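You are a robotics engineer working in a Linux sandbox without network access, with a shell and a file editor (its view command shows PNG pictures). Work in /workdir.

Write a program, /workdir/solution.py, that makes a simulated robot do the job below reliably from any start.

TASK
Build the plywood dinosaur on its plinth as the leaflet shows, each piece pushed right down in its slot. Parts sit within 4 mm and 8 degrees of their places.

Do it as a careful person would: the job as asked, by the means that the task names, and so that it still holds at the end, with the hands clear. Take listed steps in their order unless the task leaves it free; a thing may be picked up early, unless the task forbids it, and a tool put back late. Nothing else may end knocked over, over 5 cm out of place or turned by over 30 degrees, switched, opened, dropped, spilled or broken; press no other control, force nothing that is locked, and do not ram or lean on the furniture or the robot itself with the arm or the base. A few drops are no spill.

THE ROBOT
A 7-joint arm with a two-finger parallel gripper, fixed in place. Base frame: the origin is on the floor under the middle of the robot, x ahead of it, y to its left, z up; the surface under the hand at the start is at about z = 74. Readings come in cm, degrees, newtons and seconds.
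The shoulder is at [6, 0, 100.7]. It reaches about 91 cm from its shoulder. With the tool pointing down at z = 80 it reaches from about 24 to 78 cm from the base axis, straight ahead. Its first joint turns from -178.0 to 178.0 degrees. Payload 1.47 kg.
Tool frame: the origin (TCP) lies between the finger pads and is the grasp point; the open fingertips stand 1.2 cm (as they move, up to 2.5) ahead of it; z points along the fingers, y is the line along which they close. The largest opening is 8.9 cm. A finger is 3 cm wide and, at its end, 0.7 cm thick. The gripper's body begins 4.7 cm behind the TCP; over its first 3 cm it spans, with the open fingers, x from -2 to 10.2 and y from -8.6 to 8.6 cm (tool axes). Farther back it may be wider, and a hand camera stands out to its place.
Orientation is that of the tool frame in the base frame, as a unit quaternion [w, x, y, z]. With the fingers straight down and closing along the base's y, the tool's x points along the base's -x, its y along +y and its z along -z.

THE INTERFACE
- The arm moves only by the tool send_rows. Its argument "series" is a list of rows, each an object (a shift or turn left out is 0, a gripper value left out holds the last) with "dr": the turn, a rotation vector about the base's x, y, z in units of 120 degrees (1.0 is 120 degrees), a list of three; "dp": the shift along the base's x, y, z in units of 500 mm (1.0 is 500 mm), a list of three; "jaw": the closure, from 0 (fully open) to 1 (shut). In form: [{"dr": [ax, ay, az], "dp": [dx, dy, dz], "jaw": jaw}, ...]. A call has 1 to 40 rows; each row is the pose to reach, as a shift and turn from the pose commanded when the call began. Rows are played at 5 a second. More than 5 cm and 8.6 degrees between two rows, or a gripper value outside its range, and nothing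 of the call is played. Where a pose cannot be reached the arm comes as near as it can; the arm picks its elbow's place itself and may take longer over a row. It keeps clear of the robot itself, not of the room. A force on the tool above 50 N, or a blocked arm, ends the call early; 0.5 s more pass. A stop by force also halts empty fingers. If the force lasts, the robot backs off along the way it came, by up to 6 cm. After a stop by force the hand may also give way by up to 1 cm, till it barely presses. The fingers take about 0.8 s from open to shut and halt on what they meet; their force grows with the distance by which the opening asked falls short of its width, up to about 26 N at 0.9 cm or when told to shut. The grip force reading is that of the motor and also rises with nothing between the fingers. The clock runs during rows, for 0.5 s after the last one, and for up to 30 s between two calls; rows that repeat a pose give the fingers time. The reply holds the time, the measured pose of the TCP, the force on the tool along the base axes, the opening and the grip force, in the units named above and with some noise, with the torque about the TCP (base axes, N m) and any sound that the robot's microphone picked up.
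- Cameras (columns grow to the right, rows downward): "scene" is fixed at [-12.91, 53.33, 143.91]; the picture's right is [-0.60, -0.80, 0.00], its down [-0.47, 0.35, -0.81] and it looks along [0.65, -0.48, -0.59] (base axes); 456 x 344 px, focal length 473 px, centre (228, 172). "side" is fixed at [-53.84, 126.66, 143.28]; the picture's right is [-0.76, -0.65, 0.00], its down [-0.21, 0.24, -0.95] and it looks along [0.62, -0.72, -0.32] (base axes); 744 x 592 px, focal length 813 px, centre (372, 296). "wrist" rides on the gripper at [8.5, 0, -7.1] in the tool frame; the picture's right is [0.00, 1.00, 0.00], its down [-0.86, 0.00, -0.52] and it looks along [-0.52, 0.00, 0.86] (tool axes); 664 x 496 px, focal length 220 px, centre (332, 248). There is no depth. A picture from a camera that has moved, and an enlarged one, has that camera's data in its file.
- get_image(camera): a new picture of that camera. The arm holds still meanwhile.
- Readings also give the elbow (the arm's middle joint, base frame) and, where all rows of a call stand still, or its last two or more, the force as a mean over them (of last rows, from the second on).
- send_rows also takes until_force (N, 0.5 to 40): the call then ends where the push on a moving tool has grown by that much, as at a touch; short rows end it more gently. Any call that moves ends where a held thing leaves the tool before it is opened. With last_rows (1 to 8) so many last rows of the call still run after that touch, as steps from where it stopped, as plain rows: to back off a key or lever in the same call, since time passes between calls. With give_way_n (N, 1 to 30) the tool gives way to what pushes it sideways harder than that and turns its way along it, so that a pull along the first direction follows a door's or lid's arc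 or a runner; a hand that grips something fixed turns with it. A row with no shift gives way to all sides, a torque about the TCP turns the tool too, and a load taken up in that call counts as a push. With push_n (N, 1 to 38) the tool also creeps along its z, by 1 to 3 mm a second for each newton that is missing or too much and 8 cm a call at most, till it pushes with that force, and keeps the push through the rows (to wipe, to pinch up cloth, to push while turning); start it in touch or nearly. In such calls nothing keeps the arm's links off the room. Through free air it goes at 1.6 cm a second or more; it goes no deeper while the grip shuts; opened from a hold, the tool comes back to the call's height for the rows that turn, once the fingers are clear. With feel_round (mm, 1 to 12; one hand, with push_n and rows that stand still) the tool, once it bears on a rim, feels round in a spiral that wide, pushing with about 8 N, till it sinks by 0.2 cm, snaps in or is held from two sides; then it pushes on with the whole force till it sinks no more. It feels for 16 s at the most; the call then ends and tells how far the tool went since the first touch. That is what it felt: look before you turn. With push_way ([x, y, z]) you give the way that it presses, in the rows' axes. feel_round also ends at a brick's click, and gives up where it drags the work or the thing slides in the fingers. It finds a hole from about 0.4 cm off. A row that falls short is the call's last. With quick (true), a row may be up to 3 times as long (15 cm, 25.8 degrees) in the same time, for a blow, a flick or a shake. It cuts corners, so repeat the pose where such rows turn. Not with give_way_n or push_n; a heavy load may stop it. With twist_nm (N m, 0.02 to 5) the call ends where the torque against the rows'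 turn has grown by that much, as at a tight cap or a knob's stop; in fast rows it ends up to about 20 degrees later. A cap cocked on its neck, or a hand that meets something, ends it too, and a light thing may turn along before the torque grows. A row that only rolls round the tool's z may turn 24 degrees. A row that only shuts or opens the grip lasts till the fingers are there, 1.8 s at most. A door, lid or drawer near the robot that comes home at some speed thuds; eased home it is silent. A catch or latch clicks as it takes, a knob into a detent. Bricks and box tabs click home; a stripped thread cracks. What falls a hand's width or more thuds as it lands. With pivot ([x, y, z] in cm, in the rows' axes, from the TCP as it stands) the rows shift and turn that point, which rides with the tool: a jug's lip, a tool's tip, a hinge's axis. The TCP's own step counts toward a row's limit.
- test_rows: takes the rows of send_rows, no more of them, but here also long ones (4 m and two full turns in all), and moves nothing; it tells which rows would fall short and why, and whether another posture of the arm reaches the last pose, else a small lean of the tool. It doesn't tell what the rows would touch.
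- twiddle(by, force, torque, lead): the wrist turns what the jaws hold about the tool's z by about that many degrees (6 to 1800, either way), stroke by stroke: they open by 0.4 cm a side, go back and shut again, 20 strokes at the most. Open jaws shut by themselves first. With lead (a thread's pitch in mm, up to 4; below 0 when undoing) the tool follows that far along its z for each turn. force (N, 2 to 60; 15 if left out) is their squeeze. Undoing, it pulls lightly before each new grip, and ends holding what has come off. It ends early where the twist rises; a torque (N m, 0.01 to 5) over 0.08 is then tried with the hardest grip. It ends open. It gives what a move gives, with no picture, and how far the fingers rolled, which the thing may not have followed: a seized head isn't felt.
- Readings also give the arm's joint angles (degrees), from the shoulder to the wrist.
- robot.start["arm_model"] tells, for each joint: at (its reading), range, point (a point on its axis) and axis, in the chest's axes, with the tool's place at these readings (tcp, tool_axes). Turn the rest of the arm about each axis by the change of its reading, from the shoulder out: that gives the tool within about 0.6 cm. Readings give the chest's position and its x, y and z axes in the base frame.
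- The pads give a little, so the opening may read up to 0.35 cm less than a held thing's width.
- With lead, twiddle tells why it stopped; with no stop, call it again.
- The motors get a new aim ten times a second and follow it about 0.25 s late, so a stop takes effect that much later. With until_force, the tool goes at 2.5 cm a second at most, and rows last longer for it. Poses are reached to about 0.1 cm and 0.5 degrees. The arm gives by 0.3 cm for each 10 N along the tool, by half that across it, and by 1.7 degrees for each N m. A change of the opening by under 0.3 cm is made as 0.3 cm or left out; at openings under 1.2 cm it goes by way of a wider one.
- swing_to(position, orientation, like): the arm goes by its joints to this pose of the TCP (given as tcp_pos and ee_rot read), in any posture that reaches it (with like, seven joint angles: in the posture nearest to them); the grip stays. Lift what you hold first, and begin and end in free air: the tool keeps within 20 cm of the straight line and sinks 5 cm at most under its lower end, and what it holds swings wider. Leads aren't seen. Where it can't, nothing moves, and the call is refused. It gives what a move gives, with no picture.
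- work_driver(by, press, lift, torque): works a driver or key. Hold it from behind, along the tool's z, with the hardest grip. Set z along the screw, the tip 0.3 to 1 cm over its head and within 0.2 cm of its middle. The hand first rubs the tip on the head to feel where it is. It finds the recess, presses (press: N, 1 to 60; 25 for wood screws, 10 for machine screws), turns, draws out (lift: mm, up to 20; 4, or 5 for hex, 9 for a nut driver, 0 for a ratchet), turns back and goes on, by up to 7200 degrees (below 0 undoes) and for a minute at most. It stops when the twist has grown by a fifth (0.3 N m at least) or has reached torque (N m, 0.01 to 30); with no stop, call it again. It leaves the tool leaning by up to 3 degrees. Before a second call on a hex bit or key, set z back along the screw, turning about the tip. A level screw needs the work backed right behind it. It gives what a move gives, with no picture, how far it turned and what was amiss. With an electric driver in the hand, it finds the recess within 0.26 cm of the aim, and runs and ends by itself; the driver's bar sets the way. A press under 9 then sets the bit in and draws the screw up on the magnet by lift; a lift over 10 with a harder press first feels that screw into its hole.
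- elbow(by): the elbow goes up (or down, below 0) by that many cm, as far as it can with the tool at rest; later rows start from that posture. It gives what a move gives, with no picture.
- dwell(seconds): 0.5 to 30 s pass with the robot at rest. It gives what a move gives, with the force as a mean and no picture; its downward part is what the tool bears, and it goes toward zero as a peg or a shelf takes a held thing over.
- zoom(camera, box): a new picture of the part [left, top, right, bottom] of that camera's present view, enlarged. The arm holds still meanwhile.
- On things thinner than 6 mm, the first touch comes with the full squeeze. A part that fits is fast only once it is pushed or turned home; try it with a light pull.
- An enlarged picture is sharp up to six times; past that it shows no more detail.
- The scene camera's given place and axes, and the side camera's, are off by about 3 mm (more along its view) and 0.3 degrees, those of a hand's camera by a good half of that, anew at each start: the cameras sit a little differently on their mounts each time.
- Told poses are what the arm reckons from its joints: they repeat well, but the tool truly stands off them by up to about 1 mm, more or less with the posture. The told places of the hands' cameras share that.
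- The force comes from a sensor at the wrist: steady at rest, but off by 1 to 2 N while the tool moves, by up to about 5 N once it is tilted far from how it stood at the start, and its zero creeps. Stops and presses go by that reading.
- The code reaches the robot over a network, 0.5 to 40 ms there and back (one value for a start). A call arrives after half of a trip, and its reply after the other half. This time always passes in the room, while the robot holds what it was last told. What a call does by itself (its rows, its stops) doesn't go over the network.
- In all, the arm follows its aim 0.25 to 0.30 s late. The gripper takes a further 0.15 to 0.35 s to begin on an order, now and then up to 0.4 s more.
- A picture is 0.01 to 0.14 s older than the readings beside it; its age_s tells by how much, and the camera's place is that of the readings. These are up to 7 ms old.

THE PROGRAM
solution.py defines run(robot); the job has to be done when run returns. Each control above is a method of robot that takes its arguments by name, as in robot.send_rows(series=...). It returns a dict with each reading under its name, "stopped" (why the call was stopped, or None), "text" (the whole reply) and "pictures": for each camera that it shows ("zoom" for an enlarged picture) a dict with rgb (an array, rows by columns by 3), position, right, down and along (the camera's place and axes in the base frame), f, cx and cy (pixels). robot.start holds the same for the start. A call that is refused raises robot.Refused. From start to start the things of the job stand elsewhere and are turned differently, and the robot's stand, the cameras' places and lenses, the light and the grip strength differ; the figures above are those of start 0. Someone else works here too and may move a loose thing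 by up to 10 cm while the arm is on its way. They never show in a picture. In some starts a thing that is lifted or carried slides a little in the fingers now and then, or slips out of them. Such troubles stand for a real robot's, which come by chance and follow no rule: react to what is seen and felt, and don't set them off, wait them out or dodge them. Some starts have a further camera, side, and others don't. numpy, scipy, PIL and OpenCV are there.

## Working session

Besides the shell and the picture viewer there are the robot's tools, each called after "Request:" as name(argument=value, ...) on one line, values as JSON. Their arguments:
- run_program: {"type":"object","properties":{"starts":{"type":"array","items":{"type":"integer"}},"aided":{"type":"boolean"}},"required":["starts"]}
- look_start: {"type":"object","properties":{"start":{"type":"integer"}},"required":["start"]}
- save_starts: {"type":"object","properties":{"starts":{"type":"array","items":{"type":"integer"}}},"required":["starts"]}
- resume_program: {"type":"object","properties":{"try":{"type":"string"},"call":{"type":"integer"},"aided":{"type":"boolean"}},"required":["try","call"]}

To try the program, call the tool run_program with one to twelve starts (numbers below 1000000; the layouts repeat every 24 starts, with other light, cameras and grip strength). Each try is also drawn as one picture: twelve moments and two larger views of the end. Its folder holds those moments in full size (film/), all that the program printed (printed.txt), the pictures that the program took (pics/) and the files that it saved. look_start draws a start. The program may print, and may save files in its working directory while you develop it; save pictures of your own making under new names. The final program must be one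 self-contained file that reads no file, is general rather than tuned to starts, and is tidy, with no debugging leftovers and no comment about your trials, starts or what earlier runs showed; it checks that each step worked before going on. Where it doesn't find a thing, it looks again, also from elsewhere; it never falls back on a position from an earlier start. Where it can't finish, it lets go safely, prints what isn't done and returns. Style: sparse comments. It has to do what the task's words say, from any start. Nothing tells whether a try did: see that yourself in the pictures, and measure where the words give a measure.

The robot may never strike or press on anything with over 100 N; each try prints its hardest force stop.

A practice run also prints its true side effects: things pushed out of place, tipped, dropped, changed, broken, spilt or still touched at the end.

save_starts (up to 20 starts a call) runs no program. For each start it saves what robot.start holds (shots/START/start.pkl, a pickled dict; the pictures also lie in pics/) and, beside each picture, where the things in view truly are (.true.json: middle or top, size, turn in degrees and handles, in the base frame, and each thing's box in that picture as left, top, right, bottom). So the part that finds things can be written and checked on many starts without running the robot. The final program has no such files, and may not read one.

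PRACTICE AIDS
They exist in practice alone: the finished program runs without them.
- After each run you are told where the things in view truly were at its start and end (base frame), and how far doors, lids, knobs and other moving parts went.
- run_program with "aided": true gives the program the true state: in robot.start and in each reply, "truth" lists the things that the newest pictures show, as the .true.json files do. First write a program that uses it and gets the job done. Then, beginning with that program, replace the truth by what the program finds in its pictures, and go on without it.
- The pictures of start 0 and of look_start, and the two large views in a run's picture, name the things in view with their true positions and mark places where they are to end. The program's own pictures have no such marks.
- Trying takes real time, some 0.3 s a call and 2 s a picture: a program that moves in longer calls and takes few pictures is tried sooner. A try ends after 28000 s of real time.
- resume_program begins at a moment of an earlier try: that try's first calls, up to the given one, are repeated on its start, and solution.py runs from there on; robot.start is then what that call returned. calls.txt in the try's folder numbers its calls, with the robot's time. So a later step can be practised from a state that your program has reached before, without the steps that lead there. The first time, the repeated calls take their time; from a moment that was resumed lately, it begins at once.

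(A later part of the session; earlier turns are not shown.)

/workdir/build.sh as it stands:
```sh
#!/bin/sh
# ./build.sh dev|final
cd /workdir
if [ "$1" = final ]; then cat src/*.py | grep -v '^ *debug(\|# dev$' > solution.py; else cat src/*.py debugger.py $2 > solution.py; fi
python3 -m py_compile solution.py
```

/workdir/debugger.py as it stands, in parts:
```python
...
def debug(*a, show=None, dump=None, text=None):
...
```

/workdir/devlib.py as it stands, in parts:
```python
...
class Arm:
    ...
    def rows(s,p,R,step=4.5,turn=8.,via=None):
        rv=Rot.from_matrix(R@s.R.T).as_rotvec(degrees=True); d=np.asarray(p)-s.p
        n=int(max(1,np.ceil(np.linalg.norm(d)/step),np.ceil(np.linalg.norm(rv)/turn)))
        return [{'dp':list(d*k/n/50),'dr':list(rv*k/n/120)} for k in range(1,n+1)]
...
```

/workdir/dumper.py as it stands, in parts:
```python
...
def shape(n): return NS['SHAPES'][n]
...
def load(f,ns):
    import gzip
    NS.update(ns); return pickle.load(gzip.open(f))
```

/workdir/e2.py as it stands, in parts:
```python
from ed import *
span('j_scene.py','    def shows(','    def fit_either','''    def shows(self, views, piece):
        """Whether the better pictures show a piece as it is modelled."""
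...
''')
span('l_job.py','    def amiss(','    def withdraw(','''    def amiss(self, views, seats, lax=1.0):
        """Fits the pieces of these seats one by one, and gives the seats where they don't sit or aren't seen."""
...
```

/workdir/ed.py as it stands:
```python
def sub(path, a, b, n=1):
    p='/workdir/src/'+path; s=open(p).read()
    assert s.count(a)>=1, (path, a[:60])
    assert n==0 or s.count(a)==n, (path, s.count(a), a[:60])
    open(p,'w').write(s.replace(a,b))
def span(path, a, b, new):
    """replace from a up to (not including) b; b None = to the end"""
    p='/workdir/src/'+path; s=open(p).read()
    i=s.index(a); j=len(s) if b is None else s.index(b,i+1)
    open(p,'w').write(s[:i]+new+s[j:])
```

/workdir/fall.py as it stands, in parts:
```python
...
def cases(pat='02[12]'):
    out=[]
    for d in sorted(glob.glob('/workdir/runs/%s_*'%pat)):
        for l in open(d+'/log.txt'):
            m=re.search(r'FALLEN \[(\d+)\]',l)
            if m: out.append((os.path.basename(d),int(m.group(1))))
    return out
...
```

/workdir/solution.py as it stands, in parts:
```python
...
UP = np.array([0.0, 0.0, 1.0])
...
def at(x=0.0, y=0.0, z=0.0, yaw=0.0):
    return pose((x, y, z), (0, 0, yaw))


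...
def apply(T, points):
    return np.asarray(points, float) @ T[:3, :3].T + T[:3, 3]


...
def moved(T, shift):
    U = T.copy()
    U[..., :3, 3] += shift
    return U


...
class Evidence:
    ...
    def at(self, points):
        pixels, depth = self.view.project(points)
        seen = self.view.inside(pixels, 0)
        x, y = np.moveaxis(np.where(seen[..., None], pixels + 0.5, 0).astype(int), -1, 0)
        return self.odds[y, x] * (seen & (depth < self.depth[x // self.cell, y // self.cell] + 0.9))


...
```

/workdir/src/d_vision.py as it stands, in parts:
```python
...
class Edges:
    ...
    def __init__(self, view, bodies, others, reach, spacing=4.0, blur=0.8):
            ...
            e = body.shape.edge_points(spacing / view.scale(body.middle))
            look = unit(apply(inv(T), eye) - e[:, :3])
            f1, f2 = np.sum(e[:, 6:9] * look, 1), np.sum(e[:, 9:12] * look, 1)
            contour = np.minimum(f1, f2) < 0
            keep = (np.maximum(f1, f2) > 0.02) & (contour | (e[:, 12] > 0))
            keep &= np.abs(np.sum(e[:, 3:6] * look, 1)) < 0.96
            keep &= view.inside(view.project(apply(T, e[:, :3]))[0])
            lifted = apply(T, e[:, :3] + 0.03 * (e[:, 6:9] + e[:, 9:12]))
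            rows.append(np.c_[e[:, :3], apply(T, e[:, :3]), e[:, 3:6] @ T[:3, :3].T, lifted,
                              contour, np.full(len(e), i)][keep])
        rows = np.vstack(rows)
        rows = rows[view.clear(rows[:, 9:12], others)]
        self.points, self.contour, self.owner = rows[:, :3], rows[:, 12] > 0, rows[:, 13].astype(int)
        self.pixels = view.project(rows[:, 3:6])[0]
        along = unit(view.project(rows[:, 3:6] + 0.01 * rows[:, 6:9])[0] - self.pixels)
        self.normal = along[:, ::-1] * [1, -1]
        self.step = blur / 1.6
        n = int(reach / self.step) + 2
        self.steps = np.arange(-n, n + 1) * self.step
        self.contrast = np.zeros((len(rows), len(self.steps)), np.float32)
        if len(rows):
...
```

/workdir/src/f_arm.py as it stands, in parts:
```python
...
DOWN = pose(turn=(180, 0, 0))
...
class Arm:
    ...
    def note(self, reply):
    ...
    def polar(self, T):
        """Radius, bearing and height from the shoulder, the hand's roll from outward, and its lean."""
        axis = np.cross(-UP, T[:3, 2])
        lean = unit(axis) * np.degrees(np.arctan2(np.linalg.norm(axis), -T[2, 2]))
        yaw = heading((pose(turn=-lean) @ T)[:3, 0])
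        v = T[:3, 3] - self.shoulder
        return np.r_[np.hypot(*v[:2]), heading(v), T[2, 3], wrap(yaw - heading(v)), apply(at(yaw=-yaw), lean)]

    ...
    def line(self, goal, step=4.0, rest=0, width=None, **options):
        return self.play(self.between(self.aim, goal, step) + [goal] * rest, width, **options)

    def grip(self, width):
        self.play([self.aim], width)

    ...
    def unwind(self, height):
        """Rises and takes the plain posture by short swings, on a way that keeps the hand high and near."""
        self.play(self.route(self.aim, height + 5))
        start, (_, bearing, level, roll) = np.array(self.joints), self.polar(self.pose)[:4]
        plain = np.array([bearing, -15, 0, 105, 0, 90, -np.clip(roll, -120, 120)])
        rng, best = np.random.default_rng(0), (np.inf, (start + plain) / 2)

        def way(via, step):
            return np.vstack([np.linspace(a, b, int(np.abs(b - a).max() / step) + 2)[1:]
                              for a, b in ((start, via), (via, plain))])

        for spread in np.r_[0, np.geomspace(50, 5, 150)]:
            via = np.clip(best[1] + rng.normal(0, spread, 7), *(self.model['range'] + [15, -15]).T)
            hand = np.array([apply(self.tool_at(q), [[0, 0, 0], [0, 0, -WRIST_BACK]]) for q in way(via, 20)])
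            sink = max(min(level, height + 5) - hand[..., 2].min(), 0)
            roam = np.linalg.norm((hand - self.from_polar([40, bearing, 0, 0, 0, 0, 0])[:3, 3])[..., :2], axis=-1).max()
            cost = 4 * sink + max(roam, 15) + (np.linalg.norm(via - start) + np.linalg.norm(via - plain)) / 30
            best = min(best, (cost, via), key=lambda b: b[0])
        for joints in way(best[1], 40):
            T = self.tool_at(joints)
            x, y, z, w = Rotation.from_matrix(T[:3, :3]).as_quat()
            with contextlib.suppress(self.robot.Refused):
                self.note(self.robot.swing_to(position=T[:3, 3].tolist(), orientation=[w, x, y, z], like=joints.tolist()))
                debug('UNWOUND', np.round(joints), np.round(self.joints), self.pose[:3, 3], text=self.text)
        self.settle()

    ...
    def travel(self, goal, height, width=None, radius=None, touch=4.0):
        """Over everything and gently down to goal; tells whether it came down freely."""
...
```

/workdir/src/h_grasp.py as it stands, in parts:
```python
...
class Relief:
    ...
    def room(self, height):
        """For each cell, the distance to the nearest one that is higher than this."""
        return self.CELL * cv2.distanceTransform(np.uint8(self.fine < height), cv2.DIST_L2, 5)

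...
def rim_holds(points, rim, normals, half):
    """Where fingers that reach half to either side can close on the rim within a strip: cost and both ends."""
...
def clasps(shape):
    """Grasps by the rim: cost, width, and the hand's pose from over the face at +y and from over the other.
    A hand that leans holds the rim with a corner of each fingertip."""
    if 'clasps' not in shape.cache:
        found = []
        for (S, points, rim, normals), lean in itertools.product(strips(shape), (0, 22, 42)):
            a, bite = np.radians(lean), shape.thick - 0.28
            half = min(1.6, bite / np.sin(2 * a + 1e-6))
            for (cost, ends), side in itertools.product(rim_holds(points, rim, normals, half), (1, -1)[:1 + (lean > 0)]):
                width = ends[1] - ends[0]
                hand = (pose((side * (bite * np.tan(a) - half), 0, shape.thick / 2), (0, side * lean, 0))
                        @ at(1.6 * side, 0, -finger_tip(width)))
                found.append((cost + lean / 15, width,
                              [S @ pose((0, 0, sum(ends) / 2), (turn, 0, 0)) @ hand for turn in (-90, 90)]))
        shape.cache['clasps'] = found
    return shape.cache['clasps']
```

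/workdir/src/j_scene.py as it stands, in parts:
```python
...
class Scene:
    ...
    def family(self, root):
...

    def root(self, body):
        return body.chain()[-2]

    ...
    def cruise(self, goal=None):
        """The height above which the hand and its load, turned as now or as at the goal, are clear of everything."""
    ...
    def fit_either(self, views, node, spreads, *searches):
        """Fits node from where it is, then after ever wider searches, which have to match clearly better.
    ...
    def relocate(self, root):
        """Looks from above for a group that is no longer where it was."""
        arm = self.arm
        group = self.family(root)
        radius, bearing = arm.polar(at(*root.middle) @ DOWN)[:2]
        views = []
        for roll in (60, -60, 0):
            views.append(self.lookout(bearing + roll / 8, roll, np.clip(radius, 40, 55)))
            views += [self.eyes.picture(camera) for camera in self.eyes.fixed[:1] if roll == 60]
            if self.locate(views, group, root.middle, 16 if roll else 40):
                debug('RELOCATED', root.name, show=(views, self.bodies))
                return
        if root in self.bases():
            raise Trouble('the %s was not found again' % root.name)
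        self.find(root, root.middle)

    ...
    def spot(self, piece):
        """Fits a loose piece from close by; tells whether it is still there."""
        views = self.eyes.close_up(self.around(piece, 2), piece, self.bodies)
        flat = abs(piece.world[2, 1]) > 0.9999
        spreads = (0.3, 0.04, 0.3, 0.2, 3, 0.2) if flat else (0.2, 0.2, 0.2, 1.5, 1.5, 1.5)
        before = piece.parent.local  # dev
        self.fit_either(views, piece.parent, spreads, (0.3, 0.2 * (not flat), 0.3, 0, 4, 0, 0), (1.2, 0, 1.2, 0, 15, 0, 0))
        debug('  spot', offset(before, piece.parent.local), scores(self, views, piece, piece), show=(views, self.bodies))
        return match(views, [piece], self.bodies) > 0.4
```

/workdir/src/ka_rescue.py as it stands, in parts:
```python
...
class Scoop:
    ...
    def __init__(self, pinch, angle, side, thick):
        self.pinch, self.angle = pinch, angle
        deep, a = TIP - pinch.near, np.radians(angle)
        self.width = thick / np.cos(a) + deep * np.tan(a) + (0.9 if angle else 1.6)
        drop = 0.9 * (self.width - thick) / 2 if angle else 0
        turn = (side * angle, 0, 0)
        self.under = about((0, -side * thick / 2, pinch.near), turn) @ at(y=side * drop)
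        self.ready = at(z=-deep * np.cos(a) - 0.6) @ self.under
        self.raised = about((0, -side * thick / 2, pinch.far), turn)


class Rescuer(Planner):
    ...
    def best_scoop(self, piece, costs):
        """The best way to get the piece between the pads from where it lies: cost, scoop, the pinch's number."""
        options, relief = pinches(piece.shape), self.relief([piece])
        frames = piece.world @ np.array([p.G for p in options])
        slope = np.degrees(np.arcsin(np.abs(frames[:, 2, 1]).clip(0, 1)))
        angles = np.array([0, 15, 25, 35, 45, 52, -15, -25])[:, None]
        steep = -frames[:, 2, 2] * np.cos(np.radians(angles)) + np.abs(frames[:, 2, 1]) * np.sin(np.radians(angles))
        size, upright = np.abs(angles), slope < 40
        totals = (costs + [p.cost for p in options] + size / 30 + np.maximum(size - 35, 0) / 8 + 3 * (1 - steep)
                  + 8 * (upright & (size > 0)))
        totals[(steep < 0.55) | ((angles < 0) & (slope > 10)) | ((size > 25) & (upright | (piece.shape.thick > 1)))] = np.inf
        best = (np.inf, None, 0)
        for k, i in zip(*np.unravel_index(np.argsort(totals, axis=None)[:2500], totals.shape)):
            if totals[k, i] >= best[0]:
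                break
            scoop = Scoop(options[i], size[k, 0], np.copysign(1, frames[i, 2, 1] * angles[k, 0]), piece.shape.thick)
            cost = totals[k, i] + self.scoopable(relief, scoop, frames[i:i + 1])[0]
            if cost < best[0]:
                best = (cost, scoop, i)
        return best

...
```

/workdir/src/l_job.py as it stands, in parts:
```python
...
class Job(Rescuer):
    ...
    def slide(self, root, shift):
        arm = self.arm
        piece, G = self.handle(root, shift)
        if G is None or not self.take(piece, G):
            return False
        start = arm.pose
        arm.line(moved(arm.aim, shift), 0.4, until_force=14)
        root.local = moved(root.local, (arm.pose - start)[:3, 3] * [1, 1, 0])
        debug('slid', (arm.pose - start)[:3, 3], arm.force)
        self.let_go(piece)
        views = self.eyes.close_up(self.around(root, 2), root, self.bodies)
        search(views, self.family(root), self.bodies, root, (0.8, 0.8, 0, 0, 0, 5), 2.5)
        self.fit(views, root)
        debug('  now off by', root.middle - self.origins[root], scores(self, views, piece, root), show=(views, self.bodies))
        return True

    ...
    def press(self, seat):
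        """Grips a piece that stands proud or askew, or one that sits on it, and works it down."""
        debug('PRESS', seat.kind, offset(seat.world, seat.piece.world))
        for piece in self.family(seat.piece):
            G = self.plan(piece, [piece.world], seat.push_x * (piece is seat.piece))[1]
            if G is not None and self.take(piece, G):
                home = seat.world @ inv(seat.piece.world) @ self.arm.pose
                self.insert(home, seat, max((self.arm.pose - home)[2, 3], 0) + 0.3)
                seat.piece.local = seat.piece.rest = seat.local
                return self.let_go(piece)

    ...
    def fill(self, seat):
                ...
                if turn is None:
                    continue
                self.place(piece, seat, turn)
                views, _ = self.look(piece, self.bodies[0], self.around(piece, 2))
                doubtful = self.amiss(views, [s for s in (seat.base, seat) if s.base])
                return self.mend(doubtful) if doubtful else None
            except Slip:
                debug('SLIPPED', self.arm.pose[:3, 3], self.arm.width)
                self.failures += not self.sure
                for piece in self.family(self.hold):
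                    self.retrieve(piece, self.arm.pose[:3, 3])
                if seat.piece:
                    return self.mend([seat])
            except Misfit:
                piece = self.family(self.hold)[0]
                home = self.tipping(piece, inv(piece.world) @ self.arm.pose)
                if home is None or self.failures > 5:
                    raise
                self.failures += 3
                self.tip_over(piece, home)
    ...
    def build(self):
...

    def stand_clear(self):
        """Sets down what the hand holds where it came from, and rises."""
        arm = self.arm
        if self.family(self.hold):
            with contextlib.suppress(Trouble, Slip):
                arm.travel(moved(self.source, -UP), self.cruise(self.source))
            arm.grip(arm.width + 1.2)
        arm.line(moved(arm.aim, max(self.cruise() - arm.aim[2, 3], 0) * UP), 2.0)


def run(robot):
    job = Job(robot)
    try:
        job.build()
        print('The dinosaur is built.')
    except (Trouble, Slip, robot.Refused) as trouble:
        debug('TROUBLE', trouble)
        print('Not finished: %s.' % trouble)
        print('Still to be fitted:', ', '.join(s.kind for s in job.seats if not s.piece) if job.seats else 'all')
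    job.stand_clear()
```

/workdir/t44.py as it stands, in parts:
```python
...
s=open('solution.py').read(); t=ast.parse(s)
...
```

```bash
cd /workdir && cat > e1.py <<'E'
from ed import *
sub('f_arm.py','''                self.note(self.robot.swing_to(position=T[:3, 3].tolist(), orientation=[w, x, y, z], like=joints.tolist()))
''','''                self.note(self.robot.swing_to(position=T[:3, 3].tolist(), orientation=[w, x, y, z],
                                              like=joints.tolist()))
''')
sub('h_grasp.py','''            for (cost, ends), side in itertools.product(rim_holds(points, rim, normals, half), (1, -1)[:1 + (lean > 0)]):
''','''            sides = (1, -1) if lean else (1,)
            for (cost, ends), side in itertools.product(rim_holds(points, rim, normals, half), sides):
''')
sub('j_scene.py','''        self.fit_either(views, piece.parent, spreads, (0.3, 0.2 * (not flat), 0.3, 0, 4, 0, 0), (1.2, 0, 1.2, 0, 15, 0, 0))
''','''        self.fit_either(views, piece.parent, spreads, (0.3, 0.2 * (not flat), 0.3, 0, 4, 0, 0),
                        (1.2, 0, 1.2, 0, 15, 0, 0))
''')
sub('ka_rescue.py','''        totals[(steep < 0.55) | ((angles < 0) & (slope > 10)) | ((size > 25) & (upright | (piece.shape.thick > 1)))] = np.inf
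''','''        totals[(steep < 0.55) | ((angles < 0) & (slope > 10))] = np.inf
        totals[(size > 25) & (upright | (piece.shape.thick > 1))] = np.inf
''')
sub('ka_rescue.py','''        self.pinch, self.angle = pinch, angle
''','''        self.pinch = pinch
        self.angle = angle  # dev
''')
sub('d_vision.py','''            rows.append(np.c_[e[:, :3], apply(T, e[:, :3]), e[:, 3:6] @ T[:3, :3].T, lifted,
                              contour, np.full(len(e), i)][keep])''','''            rows.append(np.c_[e[:, :3], apply(T, e[:, :3]), e[:, 3:6] @ T[:3, :3].T, lifted, np.full(len(e), i)][keep])''')
sub('d_vision.py','self.points, self.contour, self.owner = rows[:, :3], rows[:, 12] > 0, rows[:, 13].astype(int)','self.points, self.owner = rows[:, :3], rows[:, 12].astype(int)')
sub('l_job.py','''                self.failures += not self.sure
                for piece in self.family(self.hold):
''','''                self.failures += not self.sure
                for piece in self.family(self.hold):
                    print('The %s has slipped from the fingers.' % piece.name)
''')
sub('l_job.py','''        debug('slid', ''','''        print('The %s is slid by %.1f cm to make room.' % (root.name, np.linalg.norm((arm.pose - start)[:2, 3])))
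        debug('slid', ''')
sub('j_scene.py','''        group = self.family(root)
        radius, bearing = arm.polar(at(*root.middle) @ DOWN)[:2]
''','''        group = self.family(root)
        print('Looking again for the %s.' % root.name)
        radius, bearing = arm.polar(at(*root.middle) @ DOWN)[:2]
''')
sub('l_job.py','''        debug('PRESS', ''','''        print('Pressing the %s down again.' % seat.kind)
        debug('PRESS', ''')
span('l_job.py','    def stand_clear(self):',None,'''    def stand_clear(self):
        """Sets down what the hand holds where it came from, and rises."""
        arm = self.arm
        if self.family(self.hold):
            with contextlib.suppress(Trouble, Slip):
                arm.travel(moved(self.source, -UP), self.cruise(self.source))
            arm.grip(min(arm.width + 1.2, 8.9))
        arm.line(moved(arm.aim, max(self.cruise() - arm.aim[2, 3], 0) * UP), 2.0)


def run(robot):
    job = Job(robot)
    try:
        job.build()
        print('The dinosaur is built.')
    except Exception as trouble:
        debug('TROUBLE', trouble, __import__('traceback').format_exc())
        print('Not finished: %s.' % trouble)
        empty = [seat.kind for seat in job.seats if not seat.piece]
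        print('Still to be fitted:', ', '.join(empty) or ('nothing' if job.seats else 'everything'))
    with contextlib.suppress(Slip, robot.Refused):
        job.stand_clear()
''')
E
python3 e1.py; grep -n "\.contour" *.py src/*.py | head; sh build.sh final; python3 t44.py; awk 'length>120 {print FILENAME": "FNR": "length": "$0}' solution.py; cp solution.py final_049.py
```

```text
e1.py:24:sub('d_vision.py','self.points, self.contour, self.owner = rows[:, :3], rows[:, 12] > 0, rows[:, 13].astype(int)','self.points, self.owner = rows[:, :3], rows[:, 12].astype(int)')
fallback_030.py:386:        self.points, self.contour, self.owner = rows[:, :3], rows[:, 12] > 0, rows[:, 13].astype(int)
solution.py:395:        self.points, self.contour, self.owner = rows[:, :3], rows[:, 12] > 0, rows[:, 13].astype(int)
sightings unused {'plane'}
attrs set()
undefined set()
```

Request:
run_program(starts=[266,295], aided=true)

```text
start 266: the program ran to its end; ended at 765 s after 400 calls; force stops 0; side effects: none; picture: runs/049_start266/film.png
truly, at the start (base frame, cm): dinosaur plinth middle [46.2, 35.3, 75.0], turned -48.0 degrees; narrow leg piece middle [23.1, 64.7, 78.8], turned -38.0 degrees; wide leg piece middle [32.1, 57.6, 78.8], turned -38.0 degrees; backbone piece middle [30.5, 19.4, 79.4], turned -42.0 degrees; head piece middle [11.3, 47.3, 75.7], turned 76.0 degrees; small rib piece middle [15.4, 54.2, 78.3], turned -38.0 degrees; yellow back plate middle [59.5, 14.1, 77.1], turned -50.0 degrees; yellow back plate middle [68.6, 11.8, 77.1], turned -50.0 degrees; large rib piece middle [19.2, 59.5, 79.0], turned -38.0 degrees; orange back plate middle [64.3, 8.3, 77.7], turned -50.0 degrees; orange back plate middle [63.8, 17.6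, 77.7], turned -50.0 degrees; large rib piece middle [28.3, 52.3, 79.0], turned -38.0 degrees; orange back plate middle [73.3, 6.1, 77.7], turned -50.0 degrees; orange back plate middle [72.8, 15.3, 77.7], turned -50.0 degrees; small rib piece middle [24.0, 47.4, 78.3], turned -38.0 degrees; yellow back plate middle [69.1, 2.5, 77.1], turned -50.0 degrees
truly, at the end (base frame, cm): dinosaur plinth middle [46.2, 35.4, 75.0], turned -48.0 degrees; narrow leg piece middle [39.5, 42.8, 78.8], turned -138.0 degrees; wide leg piece middle [49.5, 31.7, 78.8], turned -138.0 degrees; backbone piece middle [47.5, 34.0, 84.3], turned -48.0 degrees; head piece middle [33.4, 49.4, 84.8], turned -48.0 degrees; small rib piece middle [41.1, 40.9, 84.8], turned -138.0 degrees; yellow back plate middle [52.6, 31.1, 89.3], turned -47.0 degrees; yellow back plate middle [42.5, 42.1, 88.2], turned 132.0 degrees; large rib piece middle [44.5, 37.2, 85.8], turned -137.0 degrees; orange back plate middle [45.8, 38.5, 90.5], turned 132.0 degrees; orange back plate middle [49.2, 34.7, 90.9], turned -48.0 degrees; large rib piece middle [47.9, 33.5, 86.2], turned -138.0 degrees; orange back plate middle [43.2, 36.0, 90.5], turned 133.0 degrees; orange back plate middle [46.6, 32.3, 90.9], turned -48.0 degrees; small rib piece middle [51.3, 29.8, 85.9], turned -137.0 degrees; yellow back plate middle [39.8, 39.7, 88.2], turned 132.0 degrees
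The head is slid by 4.3 cm to make room.
The rib rack is slid by 4.2 cm to make room.
The dinosaur is built.

start 295: the program ran to its end; ended at 755 s after 385 calls; force stops 0; side effects: none; picture: runs/049_start295/film.png
truly, at the start (base frame, cm): dinosaur plinth middle [42.4, 38.9, 75.0], turned -45.0 degrees; narrow leg piece middle [23.9, 72.4, 78.8], turned -55.0 degrees; wide leg piece middle [30.6, 63.0, 78.8], turned -55.0 degrees; backbone piece middle [26.8, 30.2, 79.4], turned -35.0 degrees; head piece middle [4.8, 45.5, 75.7], turned 110.0 degrees; small rib piece middle [13.6, 64.5, 78.3], turned -55.0 degrees; yellow back plate middle [53.0, 17.7, 77.1], turned -57.0 degrees; yellow back plate middle [61.7, 14.3, 77.1], turned -57.0 degrees; large rib piece middle [18.7, 68.5, 79.0], turned -55.0 degrees; orange back plate middle [57.1, 11.4, 77.7], turned -57.0 degrees; orange back plate middle [57.6, 20.6, 77.7], turned -57.0 degrees; large rib piece middle [25.5, 59.0, 79.0], turned -55.0 degrees; orange back plate middle [65.7, 8.0, 77.7], turned -57.0 degrees; orange back plate middle [66.3, 17.3, 77.7], turned -57.0 degrees; small rib piece middle [20.0, 55.5, 78.3], turned -55.0 degrees; yellow back plate middle [61.1, 5.0, 77.1], turned -57.0 degrees
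truly, at the end (base frame, cm): dinosaur plinth middle [42.4, 38.9, 75.0], turned -45.0 degrees; narrow leg piece middle [35.3, 45.9, 78.8], turned -135.0 degrees; wide leg piece middle [46.0, 35.3, 78.8], turned -135.0 degrees; backbone piece middle [43.8, 37.5, 84.3], turned -45.0 degrees; head piece middle [28.9, 52.2, 84.8], turned -45.0 degrees; small rib piece middle [37.1, 44.1, 84.8], turned -135.0 degrees; yellow back plate middle [46.5, 32.3, 89.3], turned -45.0 degrees; yellow back plate middle [38.4, 45.4, 88.2], turned 135.0 degrees; large rib piece middle [40.6, 40.6, 85.8], turned -135.0 degrees; orange back plate middle [41.9, 41.9, 90.5], turned 135.0 degrees; orange back plate middle [45.5, 38.3, 90.9], turned -45.0 degrees; large rib piece middle [44.2, 37.1, 86.2], turned -135.0 degrees; orange back plate middle [39.4, 39.3, 90.5], turned 135.0 degrees; orange back plate middle [43.0, 35.8, 90.9], turned -45.0 degrees; small rib piece middle [47.7, 33.6, 85.9], turned -135.0 degrees; yellow back plate middle [35.9, 42.8, 88.2], turned 135.0 degrees
The rib rack is slid by 4.1 cm to make room.
The dinosaur is built.
```

```bash
cd /workdir; cat runs/049*/printed.txt; ls runs/049_start266 runs/049_start266/film
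```

```text
The head is slid by 4.3 cm to make room.
The rib rack is slid by 4.2 cm to make room.
The dinosaur is built.
The rib rack is slid by 4.1 cm to make room.
The dinosaur is built.
runs/049_start266:
calls.txt
film
film.png
pics
printed.txt
solution.py

runs/049_start266/film:
00_0s.png
01_40s.png
02_64s.png
03_102s.png
04_137s.png
05_174s.png
06_221s.png
07_285s.png
08_364s.png
09_516s.png
10_641s.png
11_765s.png
```

View /workdir/runs/049_start266/film.png

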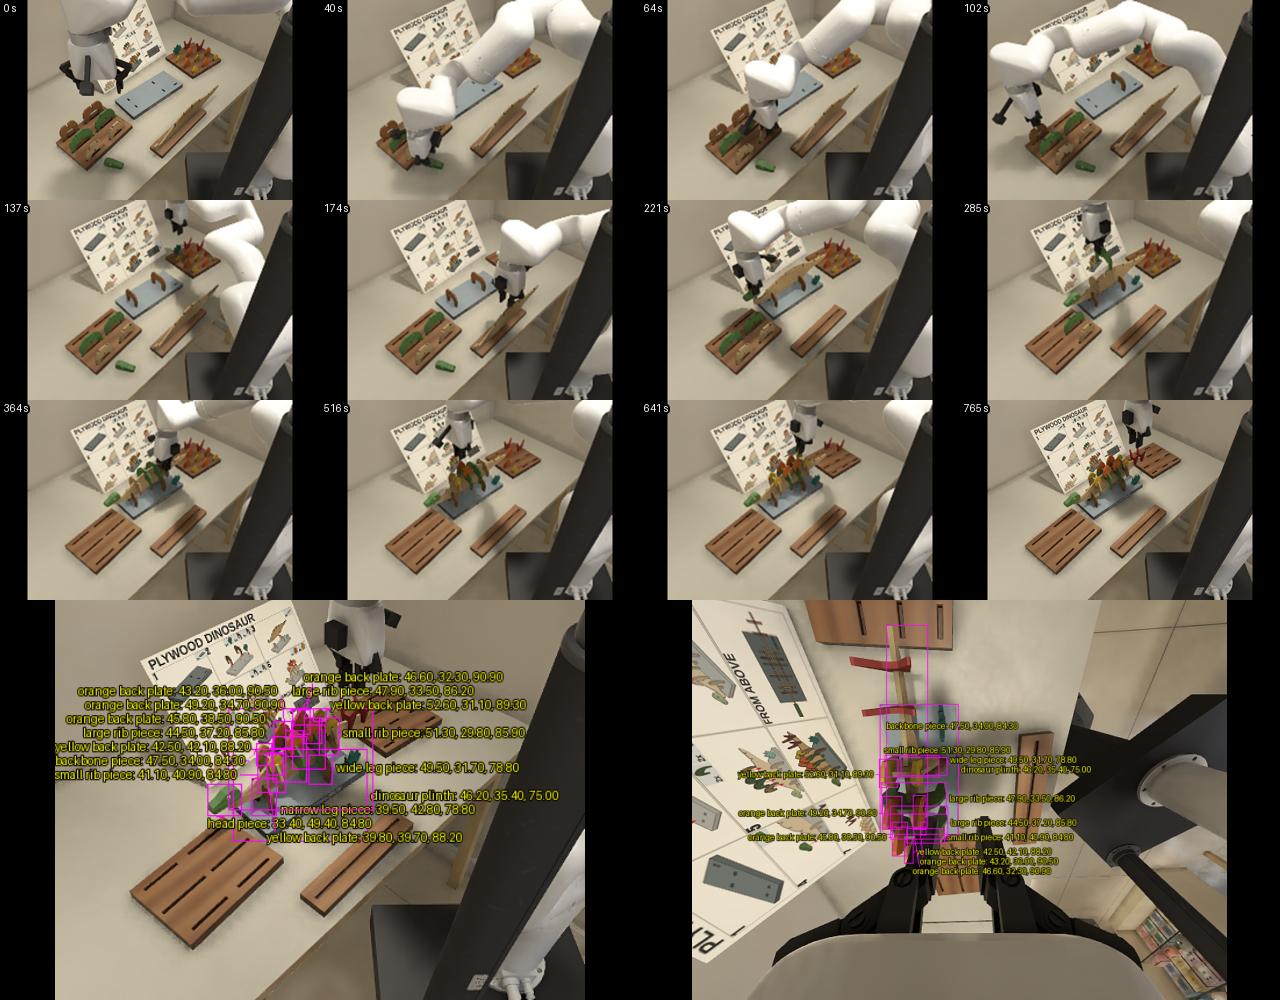

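```bash
cd /workdir && ls runs/049_start266/pics | tail -14; python3 -c "
from PIL import Image
print(Image.open('runs/049_start266/film.png').size)"
```

```text
433_zoom.json
433_zoom.png
434_zoom.json
434_zoom.png
439_zoom.json
439_zoom.png
440_zoom.json
440_zoom.png
441_zoom.json
441_zoom.png
444_zoom.json
444_zoom.png
446_zoom.json
446_zoom.png
(1280, 1000)
```

Request:
run_program(starts=[12,13,14,15,16,17])

```text
start 12: the program ran to its end; ended at 761 s after 395 calls; force stops 0; side effects: none; picture: runs/050_start12/film.png
truly, at the start (base frame, cm): dinosaur plinth middle [52.2, -6.7, 75.0], turned -82.0 degrees; narrow leg piece middle [57.3, 34.7, 78.8], turned -85.0 degrees; wide leg piece middle [58.2, 23.2, 78.8], turned -85.0 degrees; backbone piece middle [36.2, -8.1, 79.4], turned -98.0 degrees; head piece middle [35.9, 23.4, 75.7], turned -150.0 degrees; small rib piece middle [44.4, 33.1, 78.3], turned -85.0 degrees; yellow back plate middle [43.6, -29.8, 77.1], turned -88.0 degrees; yellow back plate middle [49.4, -37.1, 77.1], turned -88.0 degrees; large rib piece middle [50.8, 33.9, 79.0], turned -85.0 degrees; orange back plate middle [43.9, -37.3, 77.7], turned -88.0 degrees; orange back plate middle [49.1, -29.6, 77.7], turned -88.0 degrees; large rib piece middle [51.8, 22.4, 79.0], turned -85.0 degrees; orange back plate middle [49.7, -44.6, 77.7], turned -88.0 degrees; orange back plate middle [54.9, -36.9, 77.7], turned -88.0 degrees; small rib piece middle [45.3, 22.1, 78.3], turned -85.0 degrees; yellow back plate middle [44.2, -44.8, 77.1], turned -88.0 degrees
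truly, at the end (base frame, cm): dinosaur plinth middle [52.2, -6.7, 75.0], turned -82.0 degrees; narrow leg piece middle [50.9, 3.2, 78.8], turned -172.0 degrees; wide leg piece middle [52.9, -11.7, 78.8], turned -172.0 degrees; backbone piece middle [52.5, -8.6, 84.3], turned -82.0 degrees; head piece middle [49.6, 12.1, 84.8], turned -82.0 degrees; small rib piece middle [51.2, 0.7, 84.8], turned -172.0 degrees; yellow back plate middle [51.5, -14.4, 89.3], turned -82.0 degrees; yellow back plate middle [53.0, 0.9, 88.2], turned -82.0 degrees; large rib piece middle [51.9, -4.3, 85.8], turned -172.0 degrees; orange back plate middle [53.7, -4.1, 90.5], turned -82.0 degrees; orange back plate middle [54.4, -9.0, 90.9], turned -82.0 degrees; large rib piece middle [52.6, -9.2, 86.2], turned -172.0 degrees; orange back plate middle [50.1, -4.5, 90.5], turned -82.0 degrees; orange back plate middle [50.8, -9.5, 90.9], turned -82.0 degrees; small rib piece middle [53.3, -14.2, 85.9], turned -172.0 degrees; yellow back plate middle [49.4, 0.4, 88.2], turned -82.0 degrees
The plate rack is slid by 4.0 cm to make room.
The dinosaur is built.

start 13: the program ran to its end; ended at 762 s after 376 calls; force stops 0; side effects: none; picture: runs/050_start13/film.png
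truly, at the start (base frame, cm): dinosaur plinth middle [34.3, 39.6, 75.0], turned -47.0 degrees; narrow leg piece middle [6.0, 72.4, 78.8], turned -31.0 degrees; wide leg piece middle [15.8, 66.5, 78.8], turned -31.0 degrees; backbone piece middle [26.8, 28.2, 79.4], turned -33.0 degrees; head piece middle [2.2, 46.3, 75.7], turned 50.0 degrees; small rib piece middle [-0.3, 61.0, 78.3], turned -31.0 degrees; yellow back plate middle [52.5, 16.5, 77.1], turned -41.0 degrees; yellow back plate middle [61.8, 15.7, 77.1], turned -41.0 degrees; large rib piece middle [2.8, 66.8, 79.0], turned -31.0 degrees; orange back plate middle [58.2, 11.6, 77.7], turned -41.0 degrees; orange back plate middle [56.1, 20.7, 77.7], turned -41.0 degrees; large rib piece middle [12.7, 60.8, 79.0], turned -31.0 degrees; orange back plate middle [67.5, 10.8, 77.7], turned -41.0 degrees; orange back plate middle [65.4, 19.9, 77.7], turned -41.0 degrees; small rib piece middle [9.1, 55.3, 78.3], turned -31.0 degrees; yellow back plate middle [63.9, 6.7, 77.1], turned -41.0 degrees
truly, at the end (base frame, cm): dinosaur plinth middle [34.3, 39.6, 75.0], turned -47.0 degrees; narrow leg piece middle [27.5, 46.9, 78.8], turned -137.0 degrees; wide leg piece middle [37.7, 35.9, 78.8], turned -137.0 degrees; backbone piece middle [35.6, 38.2, 84.3], turned -47.0 degrees; head piece middle [21.4, 53.5, 84.8], turned -47.0 degrees; small rib piece middle [29.2, 45.1, 84.8], turned -137.0 degrees; yellow back plate middle [38.1, 32.9, 89.3], turned 132.0 degrees; yellow back plate middle [30.5, 46.3, 88.2], turned 133.0 degrees; large rib piece middle [32.6, 41.4, 85.8], turned -137.0 degrees; orange back plate middle [34.0, 42.6, 90.5], turned 133.0 degrees; orange back plate middle [37.3,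 39.0, 90.9], turned 133.0 degrees; large rib piece middle [36.0, 37.7, 86.2], turned -137.0 degrees; orange back plate middle [31.3, 40.2, 90.5], turned 133.0 degrees; orange back plate middle [34.7, 36.5, 90.9], turned 133.0 degrees; small rib piece middle [39.4, 34.1, 85.9], turned -138.0 degrees; yellow back plate middle [27.9, 43.9, 88.2], turned 133.0 degrees
The dinosaur is built.

start 14: the program ran to its end; ended at 805 s after 444 calls; force stops 0; side effects: none; picture: runs/050_start14/film.png
truly, at the start (base frame, cm): dinosaur plinth middle [40.6, 40.9, 75.0], turned 158.0 degrees; narrow leg piece middle [20.7, 75.2, 78.8], turned -54.0 degrees; wide leg piece middle [27.5, 65.9, 78.8], turned -54.0 degrees; backbone piece middle [31.0, 23.7, 79.4], turned -37.0 degrees; head piece middle [10.3, 46.1, 75.7], turned 167.0 degrees; small rib piece middle [10.5, 67.1, 78.3], turned -54.0 degrees; yellow back plate middle [51.8, 15.4, 77.1], turned -35.0 degrees; yellow back plate middle [61.1, 15.6, 77.1], turned -35.0 degrees; large rib piece middle [15.5, 71.2, 79.0], turned -54.0 degrees; orange back plate middle [58.0, 11.1, 77.7], turned -35.0 degrees; orange back plate middle [55.0, 19.9, 77.7], turned -35.0 degrees; large rib piece middle [22.4, 61.8, 79.0], turned -54.0 degrees; orange back plate middle [67.3, 11.3, 77.7], turned -35.0 degrees; orange back plate middle [64.3, 20.1, 77.7], turned -35.0 degrees; small rib piece middle [17.0, 58.2, 78.3], turned -54.0 degrees; yellow back plate middle [64.1, 6.8, 77.1], turned -35.0 degrees
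truly, at the end (base frame, cm): dinosaur plinth middle [40.6, 40.9, 75.0], turned 158.0 degrees; narrow leg piece middle [49.8, 37.1, 78.8], turned -112.0 degrees; wide leg piece middle [35.9, 42.8, 78.8], turned -112.0 degrees; backbone piece middle [38.8, 41.6, 84.3], turned 158.0 degrees; head piece middle [58.1, 33.7, 84.8], turned 158.0 degrees; small rib piece middle [47.5, 38.1, 84.8], turned -111.0 degrees; yellow back plate middle [34.3, 45.4, 89.3], turned -22.0 degrees; yellow back plate middle [46.9, 36.4, 88.2], turned -22.0 degrees; large rib piece middle [38.3, 41.9, 86.2], turned -112.0 degrees; orange back plate middle [42.2, 38.3, 90.5], turned -23.0 degrees; orange back plate middle [37.6, 40.2, 90.9], turned -22.0 degrees; large rib piece middle [42.9, 40.0, 85.8], turned -112.0 degrees; orange back plate middle [43.5, 41.6, 90.5], turned -22.0 degrees; orange back plate middle [38.9, 43.5, 90.9], turned -22.0 degrees; small rib piece middle [33.6, 43.8, 85.9], turned -112.0 degrees; yellow back plate middle [48.1, 39.8, 88.2], turned -21.0 degrees
The dinosaur is built.

start 15: the program ran to its end; ended at 796 s after 418 calls; force stops 0; side effects: none; picture: runs/050_start15/film.png
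truly, at the start (base frame, cm): dinosaur plinth middle [44.5, 33.2, 75.0], turned 142.0 degrees; narrow leg piece middle [21.1, 66.5, 78.8], turned -55.0 degrees; wide leg piece middle [27.7, 57.1, 78.8], turned -55.0 degrees; backbone piece middle [34.7, 20.7, 79.4], turned -29.0 degrees; head piece middle [13.1, 40.4, 75.7], turned -128.0 degrees; small rib piece middle [10.8, 58.6, 78.3], turned -55.0 degrees; yellow back plate middle [58.8, 16.5, 77.1], turned -46.0 degrees; yellow back plate middle [68.0, 14.9, 77.1], turned -46.0 degrees; large rib piece middle [15.9, 62.6, 79.0], turned -55.0 degrees; orange back plate middle [64.0, 11.1, 77.7], turned -46.0 degrees; orange back plate middle [62.8, 20.3, 77.7], turned -46.0 degrees; large rib piece middle [22.6, 53.1, 79.0], turned -55.0 degrees; orange back plate middle [73.2, 9.5, 77.7], turned -46.0 degrees; orange back plate middle [72.0, 18.7, 77.7], turned -46.0 degrees; small rib piece middle [17.1, 49.6, 78.3], turned -55.0 degrees; yellow back plate middle [69.2, 5.7, 77.1], turned -46.0 degrees
truly, at the end (base frame, cm): dinosaur plinth middle [44.5, 33.2, 75.0], turned 142.0 degrees; narrow leg piece middle [52.5, 27.1, 78.8], turned -128.0 degrees; wide leg piece middle [40.6, 36.2, 78.8], turned -128.0 degrees; backbone piece middle [43.1, 34.4, 84.3], turned 142.0 degrees; head piece middle [59.6, 21.6, 84.8], turned 142.0 degrees; small rib piece middle [50.5, 28.6, 84.8], turned -128.0 degrees; yellow back plate middle [39.8, 39.2, 89.3], turned -38.0 degrees; yellow back plate middle [49.4, 27.2, 88.2], turned -37.0 degrees; large rib piece middle [46.5, 31.7, 85.8], turned -127.0 degrees; orange back plate middle [45.5, 30.2, 90.5], turned -38.0 degrees; orange back plate middle [41.5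, 33.3, 90.9], turned -37.0 degrees; large rib piece middle [42.6, 34.7, 86.2], turned -127.0 degrees; orange back plate middle [47.6, 33.1, 90.5], turned -37.0 degrees; orange back plate middle [43.7, 36.2, 90.9], turned -37.0 degrees; small rib piece middle [38.6, 37.8, 85.9], turned -128.0 degrees; yellow back plate middle [51.6, 30.1, 88.2], turned -38.0 degrees
The plate rack is slid by 4.0 cm to make room.
The dinosaur is built.

start 16: the program ran to its end; ended at 787 s after 403 calls; force stops 0; side effects: none; picture: runs/050_start16/film.png
truly, at the start (base frame, cm): dinosaur plinth middle [53.0, 12.0, 75.0], turned -79.0 degrees; narrow leg piece middle [54.6, 47.8, 78.8], turned -91.0 degrees; wide leg piece middle [54.5, 36.3, 78.8], turned -91.0 degrees; backbone piece middle [32.4, 8.7, 79.4], turned -82.0 degrees; head piece middle [33.0, 38.7, 75.7], turned 54.0 degrees; small rib piece middle [41.6, 47.4, 78.3], turned -91.0 degrees; yellow back plate middle [52.4, -18.2, 77.1], turned -93.0 degrees; yellow back plate middle [57.5, -26.0, 77.1], turned -93.0 degrees; large rib piece middle [48.1, 47.6, 79.0], turned -91.0 degrees; orange back plate middle [52.1, -25.7, 77.7], turned -93.0 degrees; orange back plate middle [57.9, -18.5, 77.7], turned -93.0 degrees; large rib piece middle [48.0, 36.0, 79.0], turned -91.0 degrees; orange back plate middle [57.1, -33.5, 77.7], turned -93.0 degrees; orange back plate middle [63.0, -26.3, 77.7], turned -93.0 degrees; small rib piece middle [41.5, 36.4, 78.3], turned -91.0 degrees; yellow back plate middle [51.7, -33.2, 77.1], turned -93.0 degrees
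truly, at the end (base frame, cm): dinosaur plinth middle [53.0, 12.0, 75.0], turned -79.0 degrees; narrow leg piece middle [51.0, 21.8, 78.8], turned -169.0 degrees; wide leg piece middle [53.9, 7.1, 78.8], turned -169.0 degrees; backbone piece middle [53.3, 10.1, 84.3], turned -79.0 degrees; head piece middle [49.3, 30.6, 84.8], turned -79.0 degrees; small rib piece middle [51.5, 19.3, 84.8], turned -169.0 degrees; yellow back plate middle [52.7, 4.3, 89.3], turned -79.0 degrees; yellow back plate middle [53.3, 19.7, 88.2], turned 101.0 degrees; large rib piece middle [52.5, 14.4, 85.8], turned -169.0 degrees; orange back plate middle [54.3, 14.8, 90.5], turned 101.0 degrees; orange back plate middle [55.2, 9.9, 90.9], turned 101.0 degrees; large rib piece middle [53.5, 9.5, 86.2], turned -168.0 degrees; orange back plate middle [50.7, 14.1, 90.5], turned 101.0 degrees; orange back plate middle [51.7, 9.2, 90.9], turned 103.0 degrees; small rib piece middle [54.4, 4.6, 85.9], turned -169.0 degrees; yellow back plate middle [49.8, 19.0, 88.2], turned 101.0 degrees
The head is slid by 4.2 cm to make room.
The rib rack is slid by 4.0 cm to make room.
The dinosaur is built.

start 17: the program ran to its end; ended at 709 s after 371 calls; force stops 0; side effects: none; picture: runs/050_start17/film.png
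truly, at the start (base frame, cm): dinosaur plinth middle [48.3, 32.3, 75.0], turned -35.0 degrees; narrow leg piece middle [24.9, 62.9, 78.8], turned -67.0 degrees; wide leg piece middle [29.4, 52.3, 78.8], turned -67.0 degrees; backbone piece middle [37.4, 14.5, 79.4], turned -41.0 degrees; head piece middle [18.6, 30.9, 75.7], turned 16.0 degrees; small rib piece middle [13.2, 57.4, 78.3], turned -67.0 degrees; yellow back plate middle [60.7, 2.8, 77.1], turned -36.0 degrees; yellow back plate middle [70.0, 2.8, 77.1], turned -36.0 degrees; large rib piece middle [19.0, 60.2, 79.0], turned -67.0 degrees; orange back plate middle [66.7, -1.6, 77.7], turned -36.0 degrees; orange back plate middle [63.9, 7.3, 77.7], turned -36.0 degrees; large rib piece middle [23.6, 49.5, 79.0], turned -67.0 degrees; orange back plate middle [76.0, -1.6, 77.7], turned -36.0 degrees; orange back plate middle [73.2, 7.3, 77.7], turned -36.0 degrees; small rib piece middle [17.5, 47.3, 78.3], turned -67.0 degrees; yellow back plate middle [72.7, -6.1, 77.1], turned -36.0 degrees
truly, at the end (base frame, cm): dinosaur plinth middle [48.3, 32.3, 75.0], turned -35.0 degrees; narrow leg piece middle [40.1, 38.1, 78.8], turned -125.0 degrees; wide leg piece middle [52.4, 29.4, 78.8], turned -125.0 degrees; backbone piece middle [49.8, 31.2, 84.3], turned -35.0 degrees; head piece middle [32.8, 43.2, 84.8], turned -35.0 degrees; small rib piece middle [42.2, 36.6, 84.8], turned -125.0 degrees; yellow back plate middle [53.4, 26.5, 89.3], turned -35.0 degrees; yellow back plate middle [43.2, 38.1, 88.2], turned -35.0 degrees; large rib piece middle [46.3, 33.7, 85.8], turned -125.0 degrees; orange back plate middle [45.2, 32.2, 90.5], turned -35.0 degrees; orange back plate middle [49.3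, 29.4, 90.9], turned -35.0 degrees; large rib piece middle [50.3, 30.9, 86.2], turned -125.0 degrees; orange back plate middle [51.4, 32.3, 90.9], turned -35.0 degrees; orange back plate middle [47.3, 35.2, 90.5], turned -35.0 degrees; small rib piece middle [54.4, 28.0, 85.9], turned -125.0 degrees; yellow back plate middle [41.1, 35.1, 88.2], turned -35.0 degrees
The dinosaur is built.
```

```bash
cd /workdir && cat > endm.py <<'E'
"""endm.py RUN: the last fixed-camera zoom of each try"""
import sys,glob,json,cv2,numpy as np
ims=[]
for d in sorted(glob.glob('runs/%s_*'%sys.argv[1]),key=lambda d:int(d.split('start')[1])):
    fs=sorted(glob.glob(d+'/pics/*_zoom.json'),key=lambda f:int(f.split('/')[-1].split('_')[0]))[-5:]
    J=[json.load(open(f)) for f in fs]
    z=lambda j:[v for k,v in j.items() if 'pos' in k][0][2]
    f=[f for f,j in zip(fs,J) if z(j)>125][-1]
    i=cv2.imread(f[:-4]+'png'); i=np.clip(i*(200/np.quantile(i,.95)),0,255).astype('u1'); i=cv2.resize(i,(640,500),interpolation=cv2.INTER_AREA)
    cv2.putText(i,d.split('start')[1],(5,25),0,.9,(0,0,255),2); ims.append(i)
ims+=[ims[0]*0]*(-len(ims)%3)
cv2.imwrite('v/a.png',np.vstack([np.hstack(ims[i:i+3]) for i in range(0,len(ims),3)]))
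E
python3 endm.py 050
```

```text
(no output)
```

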